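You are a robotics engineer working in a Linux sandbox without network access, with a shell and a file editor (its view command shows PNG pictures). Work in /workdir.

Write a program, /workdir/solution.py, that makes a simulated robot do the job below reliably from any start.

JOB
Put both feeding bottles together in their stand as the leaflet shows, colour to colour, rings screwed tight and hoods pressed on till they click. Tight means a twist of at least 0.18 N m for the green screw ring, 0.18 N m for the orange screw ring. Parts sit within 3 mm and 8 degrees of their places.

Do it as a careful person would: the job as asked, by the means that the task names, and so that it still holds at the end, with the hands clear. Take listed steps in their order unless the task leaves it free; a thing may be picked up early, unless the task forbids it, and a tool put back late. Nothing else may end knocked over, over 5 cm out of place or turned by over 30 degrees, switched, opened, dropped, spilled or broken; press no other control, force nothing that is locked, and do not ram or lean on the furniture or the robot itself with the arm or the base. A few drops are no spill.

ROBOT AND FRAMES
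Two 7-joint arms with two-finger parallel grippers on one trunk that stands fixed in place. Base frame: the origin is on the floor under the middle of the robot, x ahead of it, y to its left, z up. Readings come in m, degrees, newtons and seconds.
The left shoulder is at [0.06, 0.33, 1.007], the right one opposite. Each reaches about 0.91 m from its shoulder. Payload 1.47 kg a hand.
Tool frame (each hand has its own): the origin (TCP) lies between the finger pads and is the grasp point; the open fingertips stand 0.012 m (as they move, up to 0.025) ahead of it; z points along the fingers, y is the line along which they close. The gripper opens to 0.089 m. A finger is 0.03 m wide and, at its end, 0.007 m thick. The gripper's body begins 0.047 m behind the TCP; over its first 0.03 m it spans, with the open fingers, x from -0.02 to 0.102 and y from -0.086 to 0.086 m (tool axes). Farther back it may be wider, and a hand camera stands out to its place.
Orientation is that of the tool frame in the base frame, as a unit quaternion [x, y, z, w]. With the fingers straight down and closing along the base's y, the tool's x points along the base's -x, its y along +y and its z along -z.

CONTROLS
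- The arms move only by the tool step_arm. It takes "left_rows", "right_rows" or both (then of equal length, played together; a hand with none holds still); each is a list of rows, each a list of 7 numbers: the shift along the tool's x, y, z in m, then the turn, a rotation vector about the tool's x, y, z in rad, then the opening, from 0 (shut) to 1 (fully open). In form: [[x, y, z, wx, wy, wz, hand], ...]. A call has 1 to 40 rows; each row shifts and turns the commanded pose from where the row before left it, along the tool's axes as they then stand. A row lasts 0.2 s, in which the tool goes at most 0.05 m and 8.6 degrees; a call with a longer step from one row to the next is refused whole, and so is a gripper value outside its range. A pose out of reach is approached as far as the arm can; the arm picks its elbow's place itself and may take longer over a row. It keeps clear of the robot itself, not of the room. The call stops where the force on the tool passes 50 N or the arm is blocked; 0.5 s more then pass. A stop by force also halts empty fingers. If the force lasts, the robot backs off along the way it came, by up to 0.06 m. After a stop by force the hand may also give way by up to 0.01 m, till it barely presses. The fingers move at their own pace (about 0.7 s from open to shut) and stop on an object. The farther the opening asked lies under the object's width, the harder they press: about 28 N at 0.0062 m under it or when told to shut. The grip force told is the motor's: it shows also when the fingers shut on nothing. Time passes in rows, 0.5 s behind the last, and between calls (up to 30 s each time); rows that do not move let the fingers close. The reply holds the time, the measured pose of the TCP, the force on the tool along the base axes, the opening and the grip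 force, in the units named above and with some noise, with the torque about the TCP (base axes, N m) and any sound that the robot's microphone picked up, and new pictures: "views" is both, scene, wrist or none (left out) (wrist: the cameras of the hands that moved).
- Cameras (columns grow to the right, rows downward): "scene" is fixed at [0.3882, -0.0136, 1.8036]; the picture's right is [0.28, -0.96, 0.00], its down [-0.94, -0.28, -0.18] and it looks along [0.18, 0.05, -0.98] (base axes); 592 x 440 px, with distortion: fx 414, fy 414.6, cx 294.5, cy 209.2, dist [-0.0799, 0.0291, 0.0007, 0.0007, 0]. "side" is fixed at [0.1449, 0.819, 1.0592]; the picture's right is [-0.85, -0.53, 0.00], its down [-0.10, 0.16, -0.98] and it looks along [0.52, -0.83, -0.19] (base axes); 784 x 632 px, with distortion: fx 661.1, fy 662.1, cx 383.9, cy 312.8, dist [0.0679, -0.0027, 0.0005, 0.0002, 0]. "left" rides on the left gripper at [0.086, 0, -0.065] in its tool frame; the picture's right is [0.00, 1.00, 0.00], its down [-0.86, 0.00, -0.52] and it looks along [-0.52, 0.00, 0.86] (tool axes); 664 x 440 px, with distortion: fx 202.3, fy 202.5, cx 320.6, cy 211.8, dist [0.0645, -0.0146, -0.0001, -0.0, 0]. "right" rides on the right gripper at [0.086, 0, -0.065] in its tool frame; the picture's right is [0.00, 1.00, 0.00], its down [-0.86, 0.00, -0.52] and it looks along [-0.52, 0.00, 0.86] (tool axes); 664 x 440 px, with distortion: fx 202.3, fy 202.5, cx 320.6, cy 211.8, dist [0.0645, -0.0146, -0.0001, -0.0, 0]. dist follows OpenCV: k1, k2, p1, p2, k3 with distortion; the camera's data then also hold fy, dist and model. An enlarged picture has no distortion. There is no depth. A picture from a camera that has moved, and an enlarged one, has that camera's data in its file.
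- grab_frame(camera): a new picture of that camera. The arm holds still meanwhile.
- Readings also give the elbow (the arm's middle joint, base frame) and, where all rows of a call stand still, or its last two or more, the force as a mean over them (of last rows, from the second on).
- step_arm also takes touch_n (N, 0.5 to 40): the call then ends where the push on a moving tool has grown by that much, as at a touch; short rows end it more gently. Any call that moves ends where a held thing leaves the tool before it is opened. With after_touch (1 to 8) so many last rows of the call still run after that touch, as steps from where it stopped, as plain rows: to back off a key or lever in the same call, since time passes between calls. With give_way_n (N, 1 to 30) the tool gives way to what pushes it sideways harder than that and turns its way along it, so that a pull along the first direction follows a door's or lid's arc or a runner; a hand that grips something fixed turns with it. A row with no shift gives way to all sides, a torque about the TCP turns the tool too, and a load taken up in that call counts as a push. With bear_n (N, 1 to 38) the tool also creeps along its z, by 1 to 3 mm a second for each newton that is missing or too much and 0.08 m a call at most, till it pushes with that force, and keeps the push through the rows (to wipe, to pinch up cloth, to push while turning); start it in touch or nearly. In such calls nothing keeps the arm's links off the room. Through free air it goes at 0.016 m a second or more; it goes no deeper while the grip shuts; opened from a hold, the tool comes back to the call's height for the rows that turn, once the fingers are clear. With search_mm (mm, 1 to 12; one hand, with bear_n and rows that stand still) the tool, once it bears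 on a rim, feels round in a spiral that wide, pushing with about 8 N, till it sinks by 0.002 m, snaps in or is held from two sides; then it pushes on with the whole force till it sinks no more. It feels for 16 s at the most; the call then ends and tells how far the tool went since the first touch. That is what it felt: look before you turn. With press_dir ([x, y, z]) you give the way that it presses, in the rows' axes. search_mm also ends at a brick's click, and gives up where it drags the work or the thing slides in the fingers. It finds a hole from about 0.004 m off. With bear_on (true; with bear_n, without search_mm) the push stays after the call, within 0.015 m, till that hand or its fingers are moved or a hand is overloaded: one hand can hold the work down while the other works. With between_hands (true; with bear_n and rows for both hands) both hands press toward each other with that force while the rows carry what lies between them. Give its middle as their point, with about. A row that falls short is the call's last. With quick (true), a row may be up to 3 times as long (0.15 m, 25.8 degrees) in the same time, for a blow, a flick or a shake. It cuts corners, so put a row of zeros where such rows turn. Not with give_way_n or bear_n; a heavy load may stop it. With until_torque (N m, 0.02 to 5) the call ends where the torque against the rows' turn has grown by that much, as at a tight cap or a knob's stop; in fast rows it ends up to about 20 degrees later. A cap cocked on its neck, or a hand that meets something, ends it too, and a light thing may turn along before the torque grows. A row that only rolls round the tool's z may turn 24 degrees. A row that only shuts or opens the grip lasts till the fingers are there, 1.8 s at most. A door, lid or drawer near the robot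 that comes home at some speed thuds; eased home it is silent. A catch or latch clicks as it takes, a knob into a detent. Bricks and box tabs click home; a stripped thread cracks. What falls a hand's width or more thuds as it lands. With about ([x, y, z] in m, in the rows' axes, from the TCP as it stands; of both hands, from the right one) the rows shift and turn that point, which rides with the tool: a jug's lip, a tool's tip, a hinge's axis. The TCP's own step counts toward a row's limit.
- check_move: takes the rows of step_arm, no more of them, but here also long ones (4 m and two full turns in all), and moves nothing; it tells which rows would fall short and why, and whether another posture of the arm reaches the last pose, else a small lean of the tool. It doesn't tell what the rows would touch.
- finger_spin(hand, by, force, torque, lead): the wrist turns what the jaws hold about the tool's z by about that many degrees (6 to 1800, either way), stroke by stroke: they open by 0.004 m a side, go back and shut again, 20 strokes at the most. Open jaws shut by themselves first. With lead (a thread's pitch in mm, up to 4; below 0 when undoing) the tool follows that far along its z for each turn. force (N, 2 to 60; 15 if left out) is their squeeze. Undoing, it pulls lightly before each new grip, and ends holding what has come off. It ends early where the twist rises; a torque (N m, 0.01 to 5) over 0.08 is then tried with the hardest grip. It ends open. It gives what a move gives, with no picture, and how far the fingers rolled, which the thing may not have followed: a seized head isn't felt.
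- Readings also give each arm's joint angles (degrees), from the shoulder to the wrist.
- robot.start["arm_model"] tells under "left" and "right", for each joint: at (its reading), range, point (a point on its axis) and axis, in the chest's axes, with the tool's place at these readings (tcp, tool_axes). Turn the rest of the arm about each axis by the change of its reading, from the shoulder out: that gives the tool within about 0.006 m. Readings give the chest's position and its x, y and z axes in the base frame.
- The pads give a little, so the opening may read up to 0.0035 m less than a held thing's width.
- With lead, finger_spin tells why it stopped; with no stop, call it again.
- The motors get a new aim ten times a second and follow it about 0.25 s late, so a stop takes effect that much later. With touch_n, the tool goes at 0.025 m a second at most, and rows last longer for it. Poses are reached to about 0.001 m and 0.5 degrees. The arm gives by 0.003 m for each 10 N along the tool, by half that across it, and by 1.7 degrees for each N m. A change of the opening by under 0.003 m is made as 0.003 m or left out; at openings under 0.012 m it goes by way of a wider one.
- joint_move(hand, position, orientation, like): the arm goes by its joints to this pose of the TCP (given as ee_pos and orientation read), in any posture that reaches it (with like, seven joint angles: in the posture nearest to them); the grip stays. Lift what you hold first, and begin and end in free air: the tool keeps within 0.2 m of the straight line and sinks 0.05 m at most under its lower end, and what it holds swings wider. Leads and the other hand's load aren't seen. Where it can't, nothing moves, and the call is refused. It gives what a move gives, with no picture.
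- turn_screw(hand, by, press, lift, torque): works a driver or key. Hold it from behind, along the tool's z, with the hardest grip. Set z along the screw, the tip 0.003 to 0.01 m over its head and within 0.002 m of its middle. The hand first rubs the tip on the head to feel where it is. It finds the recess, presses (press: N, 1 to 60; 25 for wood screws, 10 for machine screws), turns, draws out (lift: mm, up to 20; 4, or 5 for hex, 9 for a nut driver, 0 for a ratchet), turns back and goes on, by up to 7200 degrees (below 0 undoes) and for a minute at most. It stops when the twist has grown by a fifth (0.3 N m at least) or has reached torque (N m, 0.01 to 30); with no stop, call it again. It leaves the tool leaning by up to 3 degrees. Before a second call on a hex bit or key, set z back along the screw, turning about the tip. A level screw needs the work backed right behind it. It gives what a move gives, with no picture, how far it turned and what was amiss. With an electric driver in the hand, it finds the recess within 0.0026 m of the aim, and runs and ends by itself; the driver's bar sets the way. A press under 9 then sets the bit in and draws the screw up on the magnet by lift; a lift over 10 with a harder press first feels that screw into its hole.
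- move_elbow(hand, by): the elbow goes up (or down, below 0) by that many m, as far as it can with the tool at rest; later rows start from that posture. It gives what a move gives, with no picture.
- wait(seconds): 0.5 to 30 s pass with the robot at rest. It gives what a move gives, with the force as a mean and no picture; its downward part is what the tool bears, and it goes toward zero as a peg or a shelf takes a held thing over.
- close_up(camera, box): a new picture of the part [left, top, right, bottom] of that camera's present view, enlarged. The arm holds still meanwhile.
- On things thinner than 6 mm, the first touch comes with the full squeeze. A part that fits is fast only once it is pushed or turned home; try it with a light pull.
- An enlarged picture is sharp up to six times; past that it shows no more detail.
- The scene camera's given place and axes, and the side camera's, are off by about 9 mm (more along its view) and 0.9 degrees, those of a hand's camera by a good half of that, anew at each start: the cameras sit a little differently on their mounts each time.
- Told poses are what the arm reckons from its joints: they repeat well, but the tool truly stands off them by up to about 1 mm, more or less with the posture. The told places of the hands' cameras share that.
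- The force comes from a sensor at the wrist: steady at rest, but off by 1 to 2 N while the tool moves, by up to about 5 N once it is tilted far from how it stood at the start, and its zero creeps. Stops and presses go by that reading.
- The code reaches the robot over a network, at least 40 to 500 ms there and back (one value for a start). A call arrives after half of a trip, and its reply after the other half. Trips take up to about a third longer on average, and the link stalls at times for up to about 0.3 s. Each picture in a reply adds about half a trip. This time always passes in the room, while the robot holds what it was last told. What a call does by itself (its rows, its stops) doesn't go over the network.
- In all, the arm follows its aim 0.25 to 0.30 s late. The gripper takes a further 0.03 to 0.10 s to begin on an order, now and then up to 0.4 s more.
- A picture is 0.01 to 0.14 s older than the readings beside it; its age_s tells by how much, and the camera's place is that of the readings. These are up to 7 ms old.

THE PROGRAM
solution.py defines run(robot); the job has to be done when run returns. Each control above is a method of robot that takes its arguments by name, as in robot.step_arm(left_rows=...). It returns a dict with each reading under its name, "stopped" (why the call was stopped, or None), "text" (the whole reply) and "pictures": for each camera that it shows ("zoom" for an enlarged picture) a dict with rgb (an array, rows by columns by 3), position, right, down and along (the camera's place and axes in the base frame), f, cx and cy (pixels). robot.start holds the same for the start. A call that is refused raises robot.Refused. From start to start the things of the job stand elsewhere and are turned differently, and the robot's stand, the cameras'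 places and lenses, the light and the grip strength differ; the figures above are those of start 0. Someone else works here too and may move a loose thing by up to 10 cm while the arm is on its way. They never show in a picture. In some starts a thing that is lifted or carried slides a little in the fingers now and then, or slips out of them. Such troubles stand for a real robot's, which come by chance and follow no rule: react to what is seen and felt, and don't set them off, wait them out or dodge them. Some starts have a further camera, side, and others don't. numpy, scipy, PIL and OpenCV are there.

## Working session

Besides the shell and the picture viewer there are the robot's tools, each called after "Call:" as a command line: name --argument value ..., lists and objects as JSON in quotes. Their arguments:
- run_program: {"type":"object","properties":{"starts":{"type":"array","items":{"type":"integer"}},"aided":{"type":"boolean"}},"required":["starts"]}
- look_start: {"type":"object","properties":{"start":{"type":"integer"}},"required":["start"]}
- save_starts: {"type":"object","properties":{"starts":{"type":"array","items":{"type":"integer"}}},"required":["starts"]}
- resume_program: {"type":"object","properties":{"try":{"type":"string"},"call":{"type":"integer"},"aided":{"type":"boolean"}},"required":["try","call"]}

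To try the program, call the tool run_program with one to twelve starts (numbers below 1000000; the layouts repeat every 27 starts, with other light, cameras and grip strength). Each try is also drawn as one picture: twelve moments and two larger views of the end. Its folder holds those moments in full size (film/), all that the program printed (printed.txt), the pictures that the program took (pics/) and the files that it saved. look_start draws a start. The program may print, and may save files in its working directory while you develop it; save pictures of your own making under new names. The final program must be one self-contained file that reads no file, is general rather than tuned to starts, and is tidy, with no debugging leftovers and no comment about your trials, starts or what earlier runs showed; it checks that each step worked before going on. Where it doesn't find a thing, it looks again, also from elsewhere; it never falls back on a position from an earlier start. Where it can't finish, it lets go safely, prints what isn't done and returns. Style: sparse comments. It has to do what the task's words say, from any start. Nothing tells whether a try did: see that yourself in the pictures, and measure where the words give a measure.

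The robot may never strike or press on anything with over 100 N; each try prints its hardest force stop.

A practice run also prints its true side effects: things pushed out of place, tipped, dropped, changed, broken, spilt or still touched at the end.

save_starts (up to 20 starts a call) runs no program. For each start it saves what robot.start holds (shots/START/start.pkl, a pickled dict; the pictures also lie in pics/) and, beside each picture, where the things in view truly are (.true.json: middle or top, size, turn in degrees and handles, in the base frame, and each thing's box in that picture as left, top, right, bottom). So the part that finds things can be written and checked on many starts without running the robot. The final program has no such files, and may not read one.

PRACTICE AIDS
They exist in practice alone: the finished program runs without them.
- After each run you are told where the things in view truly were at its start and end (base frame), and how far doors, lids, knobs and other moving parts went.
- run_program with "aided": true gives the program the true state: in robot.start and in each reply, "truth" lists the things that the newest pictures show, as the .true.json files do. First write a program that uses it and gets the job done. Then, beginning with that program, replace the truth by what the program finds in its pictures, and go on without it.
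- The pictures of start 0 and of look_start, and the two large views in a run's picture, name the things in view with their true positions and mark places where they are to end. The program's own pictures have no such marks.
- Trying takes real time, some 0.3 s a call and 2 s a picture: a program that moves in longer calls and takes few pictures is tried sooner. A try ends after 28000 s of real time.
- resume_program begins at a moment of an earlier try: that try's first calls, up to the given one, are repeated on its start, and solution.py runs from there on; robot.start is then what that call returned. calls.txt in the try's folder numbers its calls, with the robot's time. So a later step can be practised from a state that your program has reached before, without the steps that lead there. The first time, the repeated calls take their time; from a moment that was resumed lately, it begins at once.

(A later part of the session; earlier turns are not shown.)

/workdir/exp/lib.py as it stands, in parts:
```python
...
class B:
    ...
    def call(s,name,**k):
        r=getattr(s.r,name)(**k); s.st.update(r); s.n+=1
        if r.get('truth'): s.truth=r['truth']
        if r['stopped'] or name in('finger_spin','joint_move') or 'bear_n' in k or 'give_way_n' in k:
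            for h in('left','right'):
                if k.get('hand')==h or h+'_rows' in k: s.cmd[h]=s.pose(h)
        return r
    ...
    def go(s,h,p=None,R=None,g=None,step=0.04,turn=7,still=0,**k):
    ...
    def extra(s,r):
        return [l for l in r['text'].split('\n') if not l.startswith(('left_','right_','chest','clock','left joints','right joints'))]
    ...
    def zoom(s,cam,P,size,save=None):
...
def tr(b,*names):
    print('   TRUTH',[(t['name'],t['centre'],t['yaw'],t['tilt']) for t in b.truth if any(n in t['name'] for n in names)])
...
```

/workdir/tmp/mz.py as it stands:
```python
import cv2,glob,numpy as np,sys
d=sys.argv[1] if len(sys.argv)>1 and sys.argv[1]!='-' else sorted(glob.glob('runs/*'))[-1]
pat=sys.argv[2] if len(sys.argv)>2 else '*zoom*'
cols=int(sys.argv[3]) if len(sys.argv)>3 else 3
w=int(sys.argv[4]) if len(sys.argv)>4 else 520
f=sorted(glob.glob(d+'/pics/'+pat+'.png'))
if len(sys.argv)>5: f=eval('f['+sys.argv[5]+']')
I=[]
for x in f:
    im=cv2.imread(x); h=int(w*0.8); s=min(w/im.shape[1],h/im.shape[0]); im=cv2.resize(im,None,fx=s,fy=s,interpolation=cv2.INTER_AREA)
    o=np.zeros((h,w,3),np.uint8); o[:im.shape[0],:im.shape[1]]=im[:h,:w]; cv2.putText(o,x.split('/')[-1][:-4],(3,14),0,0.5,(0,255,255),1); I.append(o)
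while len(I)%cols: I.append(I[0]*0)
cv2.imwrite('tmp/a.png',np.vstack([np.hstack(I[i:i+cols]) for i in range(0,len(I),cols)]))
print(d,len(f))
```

```bash
cd /workdir; python3 tmp/mz.py - '*zoom*' 5 340 '-5:'; cut -c1-200 $(ls -d runs/* | tail -1)/printed.txt | head -19 | tail -15
```

```text
runs/013_start9 5
5 right t 237.3 at [0.5136 0.0144 0.8675] err [   1.5   43.9 -201.5] 0.19 F [-0.4, 0.1, -0.3] Tz -0.06 op 0.0664 0.2  ['right hand out of reach, approached as far as the arm can: row 1 (row 1: joint 2
[] 242.4 [16.4, -9.6, -4.0, 125.0, -0.6, 64.6, -137.2] [0.4718, -0.2405, 0.9807]
7 right t 243.7 at [ 0.4725 -0.2402  0.8897] err [ 0.5 -0.2 -0.3] 0.26 F [-0.1, 0.4, 0.6] Tz -0.01 op 0.0712 0.0  [] q [16, -3, -4, 134, 0, 49, -138]
9 right t 245.4 at [ 0.4728 -0.2404  0.7735] err [ 0.8 -0.4  0.5] 0.16 F [0.0, 0.2, 0.7] Tz 0.01 op 0.0712 0.2  [] q [16, 12, -3, 139, 1, 29, -138]
10 right t 247.2 at [ 0.4727 -0.2407  0.7727] err [ 0.7 -0.7 -0.3] 0.19 F [0.0, 0.4, 0.1] Tz 0.0 op 0.0553 16.5  [] q [16, 12, -3, 139, 1, 29, -139]
12 right t 249.1 at [ 0.4717 -0.2392  0.9695] err [-0.3  0.8 -0.5] 0.19 F [-0.2, 0.7, 0.0] Tz -0.01 op 0.0553 16.1  [] q [16, -9, -3, 126, -1, 63, -137]
13 right t 251.3 at [0.5962 0.0518 0.9577] err [-0.8  0.8 -0.3] 0.19 F [-0.1, 0.1, 0.5] Tz -0.02 op 0.0553 16.9  [] q [31, 41, 8, 60, -5, 79, -112]
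14 right t 254.5 at [0.5965 0.0516 0.904 ] err [-0.5  0.6 16. ] 0.19 F [-0.3, 0.4, 0.8] Tz 0.01 op 0.0553 16.6 stopped in row 13 (right hand): the force on the tool changed by as much as [] q [32, 42,
   TRUTH [('green feeding bottle', [0.596, 0.052, 0.809], 143.0, 0), ('green screw ring', [0.596, 0.052, 0.866], 154.0, 0), ('green hood', [0.596, 0.052, 0.896], -26.0, 0)]
17 right t 256.6 at [0.5966 0.0517 0.9041] err [0.1 0.1 0.1] 0.00 F [-0.4, 0.1, 0.0] Tz 0.01 op 0.0712 0.0  [] q [32, 42, 6, 68, -4, 71, -112]
18 right t 257.6 at [0.5965 0.0514 0.967 ] err [-0.5  0.4 -1. ] 0.00 F [0.3, -0.1, -0.5] Tz 0.0 op 0.0712 0.1  [] q [32, 41, 6, 58, -4, 81, -113]
   TRUTH [('green feeding bottle', [0.596, 0.052, 0.809], 143.0, 0), ('green screw ring', [0.596, 0.052, 0.866], 154.0, 0), ('green hood', [0.596, 0.052, 0.896], -26.0, 0)]
20 right t 259.7 at [0.5968 0.0506 0.9678] err [-0.2 -0.4 -0.2] 0.00 F [-0.1, 0.6, 0.1] Tz -0.01 op 0.0179 0.0  [] q [32, 41, 6, 58, -4, 81, -113]
21 right t 261.7 at [0.5969 0.0512 0.9464] err [-0.1  0.2 18.4] 0.00 F [-0.4, 0.1, 0.5] Tz 0.0 op 0.0179 0.1 stopped in row 7 (right hand): the force on the tool changed by as much as  [] q [32, 41, 7
22 right t 263.0 at [0.5969 0.0512 0.9463] err [0.  0.  0.9] 0.00 F [-0.2, 0.1, 2.4] Tz 0.0 op 0.0179 0.1  [] q [32, 41, 7, 62, -4, 77, -112]
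```

View /workdir/tmp/a.png

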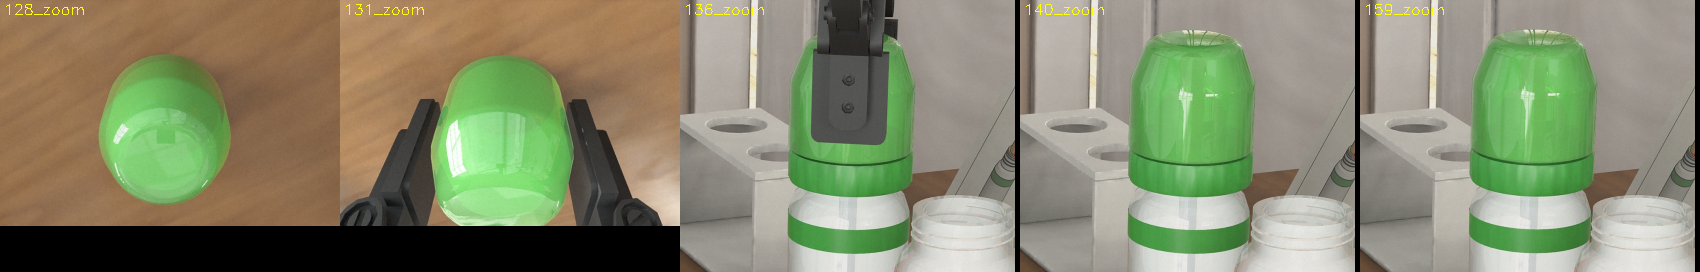

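```bash
cd /workdir
sed -n '107,109p' runs/013_start9/calls.txt
cat > exp/e8.py <<'E'
def run(robot):
    b=B(robot); b.g['right']=0.2
    G=np.array([0.597,0.051,0.868])
    for F in (10,15,20,25,30,35,38):
        r=b.call('step_arm',right_rows=[[0]*6+[0.2]]*8,bear_n=F)
        print(F,r['right_ee_pos'],r['right_wrist_force'],r['stopped'],b.extra(r),[k for k in r if not k.startswith(('left','right'))])
        if 'click' in r['text']: break
    for k in range(3): b.go('right',still=2)
    b.go('right',G+[0,0,0.15])
    b.zoom('side',G+[0,0,0.01],0.12); tr(b,'green','stand')
E
cat exp/lib.py exp/e8.py > solution.py
```

```text
107 259.7 s step_arm
108 261.7 s step_arm
109 263.0 s step_arm
```

Call:
resume_program --try "runs/013_start9" --call 108 --aided true

```text
start 9: the program ran to its end; ended at 283 s after 13 calls; force stops 0; side effects: none; picture: runs/014_start9/film.png
truly, at the start (base frame, m): bottle stand middle [0.6, 0.007, 0.757], turned -86.0 degrees; green feeding bottle middle [0.64, -0.168, 0.799], turned -72.0 degrees; vent tube middle [0.431, 0.165, 0.754], turned -65.0 degrees; teat middle [0.427, -0.006, 0.761], turned -98.0 degrees; orange feeding bottle middle [0.696, -0.266, 0.799], turned 57.0 degrees; vent tube middle [0.717, 0.347, 0.753], turned 87.0 degrees; teat middle [0.694, 0.113, 0.761], turned 168.0 degrees; green screw ring middle [0.527, 0.197, 0.75], turned 65.0 degrees; green hood middle [0.472, -0.24, 0.765], turned -26.0 degrees; orange screw ring middle [0.436, -0.095, 0.75], turned 73.0 degrees; orange hood middle [0.468, 0.3, 0.765], turned -80.0 degrees; cone sieve middle [0.465, -0.42, 0.774], turned -90.0 degrees; press bowl middle [0.629, -0.4, 0.773], turned -12.0 degrees; pulp cup middle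 [0.465, -0.53, 0.769], turned -90.0 degrees; drip rack middle [0.65, 0.28, 0.774], turned -90.0 degrees
truly, at the end (base frame, m): bottle stand middle [0.6, 0.006, 0.757], turned -86.0 degrees; green feeding bottle middle [0.598, 0.053, 0.809], turned 143.0 degrees; vent tube middle [0.597, 0.053, 0.845], turned -57.0 degrees; teat middle [0.597, 0.053, 0.892], turned 162.0 degrees; orange feeding bottle middle [0.604, -0.039, 0.809], turned 56.0 degrees; vent tube middle [0.717, 0.347, 0.753], turned 87.0 degrees; teat middle [0.694, 0.113, 0.761], turned 168.0 degrees; green screw ring middle [0.598, 0.053, 0.866], turned 154.0 degrees; green hood middle [0.598, 0.053, 0.895], turned -26.0 degrees; orange screw ring middle [0.436, -0.095, 0.75], turned 73.0 degrees; orange hood middle [0.468, 0.3, 0.765], turned -80.0 degrees; leaflet middle [0.837, 0.045, 0.873], turned -89.0 degrees; drip rack middle [0.65, 0.28, 0.774], turned -90.0 degrees
10 [0.5971, 0.0517, 0.9463] [-1.0, -0.5, 10.4] None [] ['stopped', 'text', 'clock', 'chest position', 'chest axes', 'truth', 'pictures']
15 [0.5977, 0.0518, 0.946] [-1.4, -0.6, 15.0] None [] ['stopped', 'text', 'clock', 'chest position', 'chest axes', 'truth', 'pictures']
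20 [0.5985, 0.0518, 0.9449] [-2.4, -1.7, 20.1] None ['heard: snap'] ['stopped', 'text', 'clock', 'chest position', 'chest axes', 'heard', 'truth', 'pictures']
25 [0.5988, 0.0518, 0.9448] [-3.2, -2.4, 24.5] None [] ['stopped', 'text', 'clock', 'chest position', 'chest axes', 'truth', 'pictures']
30 [0.5989, 0.0524, 0.9448] [-4.4, -3.7, 29.7] None [] ['stopped', 'text', 'clock', 'chest position', 'chest axes', 'truth', 'pictures']
35 [0.5999, 0.0523, 0.9451] [-4.5, -3.7, 34.9] None [] ['stopped', 'text', 'clock', 'chest position', 'chest axes', 'truth', 'pictures']
38 [0.6003, 0.0524, 0.9456] [-0.5, -0.1, 2.7] stopped in row 2 (right hand): the held thing left the tool; the commanded pose is now the measured one ['stopped in row 2 (right hand): the held thing left the tool; the commanded pose is now the measured one'] ['stopped', 'text', 'clock', 'chest position', 'chest axes', 'stopped in row 2 (right hand)', 'truth', 'pictures']
8 right t 278.9 at [0.6001 0.0522 0.9456] err [-0.2 -0.2  0. ] 0.26 F [-0.9, -0.4, 2.6] Tz 0.0 op 0.0175 0.6  [] q [31, 40, 7, 63, -5, 75, -112]
9 right t 280.2 at [0.6001 0.0522 0.9456] err [-0.2 -0.2  0. ] 0.26 F [-0.7, -0.3, 2.5] Tz 0.0 op 0.0175 0.1  [] q [31, 40, 7, 63, -5, 75, -112]
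10 right t 281.4 at [0.6001 0.0522 0.9456] err [-0.2 -0.2  0. ] 0.26 F [-1.0, -0.3, 2.4] Tz 0.0 op 0.0175 0.2  [] q [31, 40, 7, 63, -5, 75, -112]
11 right t 282.5 at [0.5964 0.0504 1.0167] err [-0.6 -0.6 -1.3] 0.32 F [-0.2, 0.1, 0.0] Tz -0.01 op 0.0172 0.0  [] q [32, 41, 8, 50, -5, 87, -112]
   TRUTH [('bottle stand', [0.6, 0.006, 0.757], -86.0, 0), ('green feeding bottle', [0.598, 0.053, 0.809], 143.0, 0), ('green screw ring', [0.598, 0.053, 0.866], 154.0, 0), ('green hood', [0.598, 0.053, 0.895], -26.0, 0)]
```

```bash
cd /workdir
mkdir -p src; cat > src/10_kin.py <<'E'
"""Assemble two feeding bottles in their stand: bottles, vent tubes, teats, rings, hoods."""
import itertools

import cv2
import numpy as np
from scipy import ndimage
from scipy.spatial.distance import cdist
from scipy.spatial.transform import Rotation

MM = 1e-3
TABLE = 0.74
HANDS = ("left", "right")
COLOURS = ("green", "orange")
X, Y, UP = np.eye(3)
FULL_OPENING = 0.0888


class Trouble(Exception):
    """A step did not work out."""


# ---------------------------------------------------------------- geometry

def unit(v):
    return v / np.maximum(np.linalg.norm(v, axis=-1, keepdims=True), 1e-12)


def turn(axis, degrees):
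    return Rotation.from_rotvec(np.multiply.outer(np.radians(degrees), axis)).as_matrix()


def pose(position=(0, 0, 0), axes=np.eye(3)):
    position, axes = np.asarray(position, float), np.asarray(axes, float)
    T = np.zeros(np.broadcast_shapes(position.shape[:-1], axes.shape[:-2]) + (4, 4))
    T[..., :3, :3], T[..., :3, 3], T[..., 3, 3] = axes, position, 1
    return T


def shifted(T, by):
    return pose(T[..., :3, 3] + by, T[..., :3, :3])


def apply(T, points):
    return points @ np.swapaxes(T[..., :3, :3], -1, -2) + T[..., None, :3, 3]


def inverse(T):
    return np.linalg.inv(T)


def about(centre, axes):
    return pose(centre - axes @ centre, axes)


def along(position, axis):
    """A pose whose z lies along the given axis."""
    z = unit(np.asarray(axis, float))
    y = unit(np.cross(z, X if abs(z[2]) > 0.9 else -UP))
    return pose(position, np.column_stack([np.cross(y, z), y, z]))


def angle(a, b):
    return np.degrees(np.arccos(np.clip(np.sum(unit(a) * unit(b), -1), -1, 1)))


def tool_axes(heading, lean=0.0):
    """Fingers down, hand camera behind the heading; lean swings the fingertips toward the heading."""
    return turn(UP, heading) @ turn(Y, -np.asarray(lean, float)) @ np.diag([-1.0, 1, -1])


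def between(A, B, count):
    """Poses on the straight way from A to B, without A."""
    share = np.arange(1, count + 1)[:, None] / count
    spin = Rotation.from_matrix(A[:3, :3].T @ B[:3, :3]).as_rotvec()
    return pose(A[:3, 3] + share * (B[:3, 3] - A[:3, 3]),
                A[:3, :3] @ Rotation.from_rotvec(share * spin).as_matrix())


# ---------------------------------------------------------------- the robot's body

def fingertip(width):
    """How far the fingertips stand ahead of the TCP at this opening."""
    return np.sqrt(0.055 ** 2 - (width / 2 - 0.009) ** 2) - 0.030


def lattice(xs, ys, zs, radius):
    return np.array([(x, y, z, radius) for x in xs for y in ys for z in zs])


def hand_spheres(width):
    """Rows of x, y, z, radius in the tool frame."""
    w, tip = width / 2 / MM, fingertip(width) / MM
    swing = np.arcsin((w - 9) / 55)
    knuckle = np.array([35 + 53 * np.sin(swing + 0.56), -91 + 53 * np.cos(swing + 0.56)])
    root, joint = np.array([35, -91]), np.array([w + 11, tip - 46])
    links = [a + s * (b - a) for a, b in ((root, knuckle), (joint, knuckle)) for s in (0.3, 0.6, 0.85)]
    side = np.vstack([
        lattice((-12.8, -6.4, 0, 6.4, 12.8), [w + 3.2], tip - np.array([3.2, 11, 19, 28, 37]), 3.2),
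        lattice((-4.5, 4.5), [w + 10], tip - np.array([12, 20, 28, 36]), 3.6),
        lattice((-7, 7), [joint[0]], [joint[1], joint[1] - 9], 8),
        [(0, y, z, 10) for y, z in links]])
    body = np.vstack([
        lattice((-14, 0, 14), (-41, -21, 0, 21, 41), [-58], 12),
        lattice((-11, 11), (-34, 0, 34), [-78], 19),
        lattice((-9, 9), (-27, 0, 27), (-104, -130), 27),
        lattice([-45], (-10, 10), (-90, -107), 13),
        lattice([93], [0], [-71], 22),
        [(x, 0, -71 - (93 - x) * 0.68, 8) for x in (45, 58, 71)]])
    return np.vstack([side, side * (1, -1, 1, 1), body]) * MM


class Arm:
    """Kinematics of one arm, for whole batches of joint angles (radians)."""

    POSTURE = np.array([0, 0.05, 1, 0, 0.15, 0, 0.1])

    def __init__(self, start, hand):
        model = start["arm_model"][hand]
        chest = pose(start["chest position"], np.array(start["chest axes"]).T)
        self.at = np.radians(model["at"])
        self.low, self.high = np.radians(model["range"]).T
        self.points = apply(chest, np.array(model["point"]))
        self.axes = unit(np.array(model["axis"]) @ chest[:3, :3].T)
        axes = Rotation.from_matrix(np.array(model["tool_axes"]).T).as_matrix()
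        self.tool = chest @ pose(model["tcp"], axes)
        self.shoulder = self.points[1]
        self.cross = np.cross(np.eye(3), self.axes[:, None])
        shoulder, upper, elbow, wrist, flange = self.points[[1, 2, 3, 4, 6]]
        forearm = self.axes[4] * np.sign(self.axes[4] @ (elbow - wrist))
        links = [(2, shoulder + s * (upper - shoulder), 0.08) for s in (0, 0.35, 0.7)]
        links += [(3, elbow, 0.085)]
        links += [(4, wrist + s * forearm, 0.066) for s in (0.07, 0.14, 0.21, 0.28)]
        links += [(4, wrist + s * self.axes[5], 0.056) for s in (-0.03, 0.03)]
        links += [(5, flange - s * self.tool[:3, 2], 0.048) for s in (0.015, 0.05, 0.09)]
        self.link = np.array([link[0] for link in links])
        self.centres = np.array([link[1] for link in links])
        self.radii = np.array([link[2] for link in links])

    def frames(self, q):
        d = (q - self.at)[..., None, None]
        R = np.eye(3) + np.sin(d) * self.cross + (1 - np.cos(d)) * (self.cross @ self.cross)
        F = pose(self.points - (R @ self.points[..., None])[..., 0], R)
        for j in range(1, 7):
            F[..., j, :, :] = F[..., j - 1, :, :] @ F[..., j, :, :]
        return F

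    def forward(self, q):
        return self.frames(q)[..., 6, :, :] @ self.tool

    def spheres(self, q):
        F = self.frames(q)[..., self.link, :, :]
        return (F[..., :3, :3] @ self.centres[..., None])[..., 0] + F[..., :3, 3]

    def slack(self, q):
        """Degrees left to the nearest joint limit."""
        return np.degrees(np.minimum(q - self.low, self.high - q).min(-1))

    def solve(self, goals, q, rounds=30, posture=True):
        """Joint angles for each goal, starting from q, and whether they reach it."""
        q = np.array(np.broadcast_to(q, (len(goals), 7)))
        for k in range(rounds + 1):
            F = self.frames(q)
            T = F[:, 6] @ self.tool
            spin = Rotation.from_matrix(goals[:, :3, :3] @ np.swapaxes(T[:, :3, :3], 1, 2)).as_rotvec()
            miss = np.hstack([goals[:, :3, 3] - T[:, :3, 3], 0.25 * spin])
            if k == rounds:
                return q, np.linalg.norm(miss, axis=1) < 0.7 * MM
            axes = (F[..., :3, :3] @ self.axes[..., None])[..., 0]
            points = (F[..., :3, :3] @ self.points[..., None])[..., 0] + F[..., :3, 3]
            Jt = np.concatenate([np.cross(axes, T[:, None, :3, 3] - points), 0.25 * axes], 2)
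            J = np.swapaxes(Jt, 1, 2)
            wish = np.zeros_like(q)
            if posture and k < rounds - 6:
                wish = np.clip(q, self.low + 0.5, self.high - 0.5) - q - 0.3 * self.POSTURE * q
            damping = 1e-5 + 0.05 * np.sum(miss ** 2, 1)
            rest = miss[..., None] - J @ wish[..., None]
            step = wish + (Jt @ np.linalg.solve(J @ Jt + damping[:, None, None] * np.eye(6), rest))[..., 0]
            step /= np.maximum(1, np.abs(step).max(1, keepdims=True) / 0.5)
            q = q + step
            if posture and k < rounds // 2:
                q[:, 6] = (q[:, 6] + np.pi) % (2 * np.pi) - np.pi
            q = np.clip(q, self.low, self.high)

    def postures(self, goals, wrists=(0,)):
        """Elbow-up solutions for the goals, one set for each seed of the forearm's roll."""
        out = goals[:, :3, 3] - 0.2 * goals[:, :3, 2] - self.shoulder
        found = []
        for wrist in wrists:
            q = np.tile(np.radians([0, 15, 0, 100, wrist, 60, 0]), (len(goals), 1))
            q[:, 0] = np.arctan2(out[:, 1], out[:, 0]) * self.axes[0, 2]
            x = self.forward(q)[:, :3, :2]
            roll = np.arctan2(*np.einsum("nij,ni->jn", x, goals[:, :3, 0])[::-1])
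            q[:, 6] = roll * (self.axes[6] @ self.tool[:3, 2])
            found.append(self.solve(goals, q))
        return np.concatenate([f[0] for f in found]), np.concatenate([f[1] for f in found])

    def follow(self, q, goals):
        """The joint path along which the arm itself would track the goals (steps, batch, 4, 4)."""
        path, good = [], np.ones(len(q), bool)
        for goal in goals:
            q, reached = self.solve(goal, q, 4, posture=False)
            good &= reached & (self.slack(q) > 3)
            path.append(q)
        return np.array(path), good
E
cat > tmp/tk.py <<'E'
exec(open('src/10_kin.py').read())
import pickle,json,time
np.set_printoptions(precision=3,suppress=True,linewidth=200)
st=pickle.load(open('shots/9/start.pkl','rb'))
A={h:Arm(st,h) for h in HANDS}
print(A['right'].forward(np.radians([174,-107,-103,107,-11,-83,-84]))[:3,3],'exp .5863 .0471 .8049')
print(A['left'].forward(np.radians([72,31,-47,139,175,74,-157]))[:3,3],'exp .5863 .0594 .8936')
# emulate logged moves
for h,q0,p,q1 in [('right',[38,31,-29,87,16,66,-174],[0.597,0.052,0.92],[49,43,-22,66,16,74,-152]),('right',[16,-9,-3,126,-1,63,-137],[0.5962,0.0518,0.9577],[31,41,8,60,-5,79,-112]),('left',[-54,11,74,114,-12,64,-175],[0.597,0.0532,0.9581],[-11,39,56,81,-32,77,-154]),('left',[62,15,-39,137,31,46,-152],[0.3988,0.1477,0.9783],[65,-12,-41,124,6,74,-127])]:
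    q=np.radians(q0); T=A[h].forward(q); G=between(T,pose(p,T[:3,:3]),10)
    P,ok=A[h].follow(q[None],G[:,None]); print(np.degrees(P[-1,0]).round(),q1)
t=time.time(); G=pose([0.6,0.05,0.88],tool_axes(np.arange(-180,180,5.),0))
for h in HANDS:
    q,ok=A[h].postures(G); print(ok.mean(),A[h].slack(q).min(),time.time()-t)
print(np.degrees(q[::12]).round())
G=pose([0.6,0.05,0.88],tool_axes(np.arange(-90,91,30.),75))
q,ok=A['right'].postures(G,(0,120,-120)); print(np.c_[np.degrees(q).round(),ok])
def draw(im,c,P,r):
    d=P-np.array(c['position']); z=d@c['along']; x=(d@c['right'])/z; y=(d@c['down'])/z
    k=1+c['dist'][0]*(x*x+y*y) if 'dist' in c else 1
    for u,v,rr in zip(c['cx']+c['f']*x*k,c['cy']+c['f']*y*k,c['f']*r/z): cv2.circle(im,(int(u),int(v)),int(rr),(0,0,255),1)
I=[]
for s in (0,7,25):
    st=pickle.load(open(f'shots/{s}/start.pkl','rb')); c=st['pictures']['scene']; im=c['rgb'][...,::-1].copy()
    for h in HANDS:
        a=Arm(st,h); draw(im,c,a.spheres(a.at),a.radii)
    I.append(im)
J=[]
for n,yaw,w in (('004',0,.0888),('006',0,.044),('012',90,.0888)):
    c=json.load(open(f'runs/005_start0/pics/{n}_zoom.json')); im=cv2.imread(f'runs/005_start0/pics/{n}_zoom.png'); im=(255*(im/255)**.6).astype('u1')
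    T=pose(np.array([.6,-.05,1.03])+np.array(c['right'])*-0.002+[0,0,0.0105],tool_axes(-62.36+yaw)); S=hand_spheres(w); draw(im,c,apply(T,S[:,:3]),S[:,3]); J.append(cv2.resize(im,(592,480),interpolation=cv2.INTER_AREA))
cv2.imwrite('tmp/a.png',np.vstack([np.hstack(I),np.hstack(J)]))
E
python3 tmp/tk.py
```

```text
[0.584 0.05  0.807] exp .5863 .0471 .8049
[0.588 0.061 0.895] exp .5863 .0594 .8936
[  50.   43.  -24.   66.   17.   74. -153.] [49, 43, -22, 66, 16, 74, -152]
[  32.   41.    6.   60.   -5.   79. -113.] [31, 41, 8, 60, -5, 79, -112]
[ -11.   39.   56.   80.  -32.   78. -154.] [-11, 39, 56, 81, -32, 77, -154]
[  66.  -12.  -41.  124.    5.   75. -127.] [65, -12, -41, 124, 6, 74, -127]
1.0 8.84208591556219 0.012404680252075195
1.0 6.421245769621354 0.0243833065032959
[[  36.   43.   -1.   69.    1.   68.   35.]
 [  35.   43.    1.   69.   -1.   68.  -25.]
 [  33.   43.    3.   69.   -2.   68.  -84.]
 [  32.   43.    5.   69.   -4.   68. -143.]
 [  42.   43.  -11.   69.    8.   68.  151.]
 [  37.   43.   -3.   69.    2.   68.   94.]]
[[  70.   73.  -45.   49.  -15.  105.  -60.    0.]
 [  65.   77.  -30.   38.  -38.   99.  -66.    0.]
 [  59.   46.   -7.   89.  -79.   73.  -48.    1.]
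 [  51.   31.   -5.  112. -117.   51.  -33.    1.]
 [  68.   51.  -36.  122.    5.  -58. -153.    1.]
 [ -31.   75.   67.  122.  -17.  -29.  119.    1.]
 [  13.   39.    6.   99.   90.   64.   43.    1.]
 [  57.   88.  -29.   14.  -26.  125.  -62.    0.]
 [  53.   78.    6.   40.  107.  -93.  125.    0.]
 [  54.   74.    9.   51.   93.  -82.  124.    0.]
 [ 101.   81.  -64.   94.  124.  -15.  142.    1.]
 [  50.   27.  -14.  118.  175.   38.    1.    0.]
 [  25.   28.    3.  115.  134.   46.   25.    1.]
 [  13.   39.    6.   99.   91.   65.   43.    1.]
 [  57.   87.  -27.   15.  -29.  124.  -61.    0.]
 [  59.   87.  -24.   17.  -45.  108.  -71.    0.]
 [  59.   45.   -6.   89.  -80.   73.  -48.    1.]
 [  50.   31.   -4.  112. -117.   51.  -33.    1.]
 [  32.   26.    5.  118. -170.   39.   -9.    1.]
 [   3.   30.   26.  120. -175.   41.    9.    0.]
 [  13.   73.   -1.   54.  -94.  -72. -124.    1.]]
```

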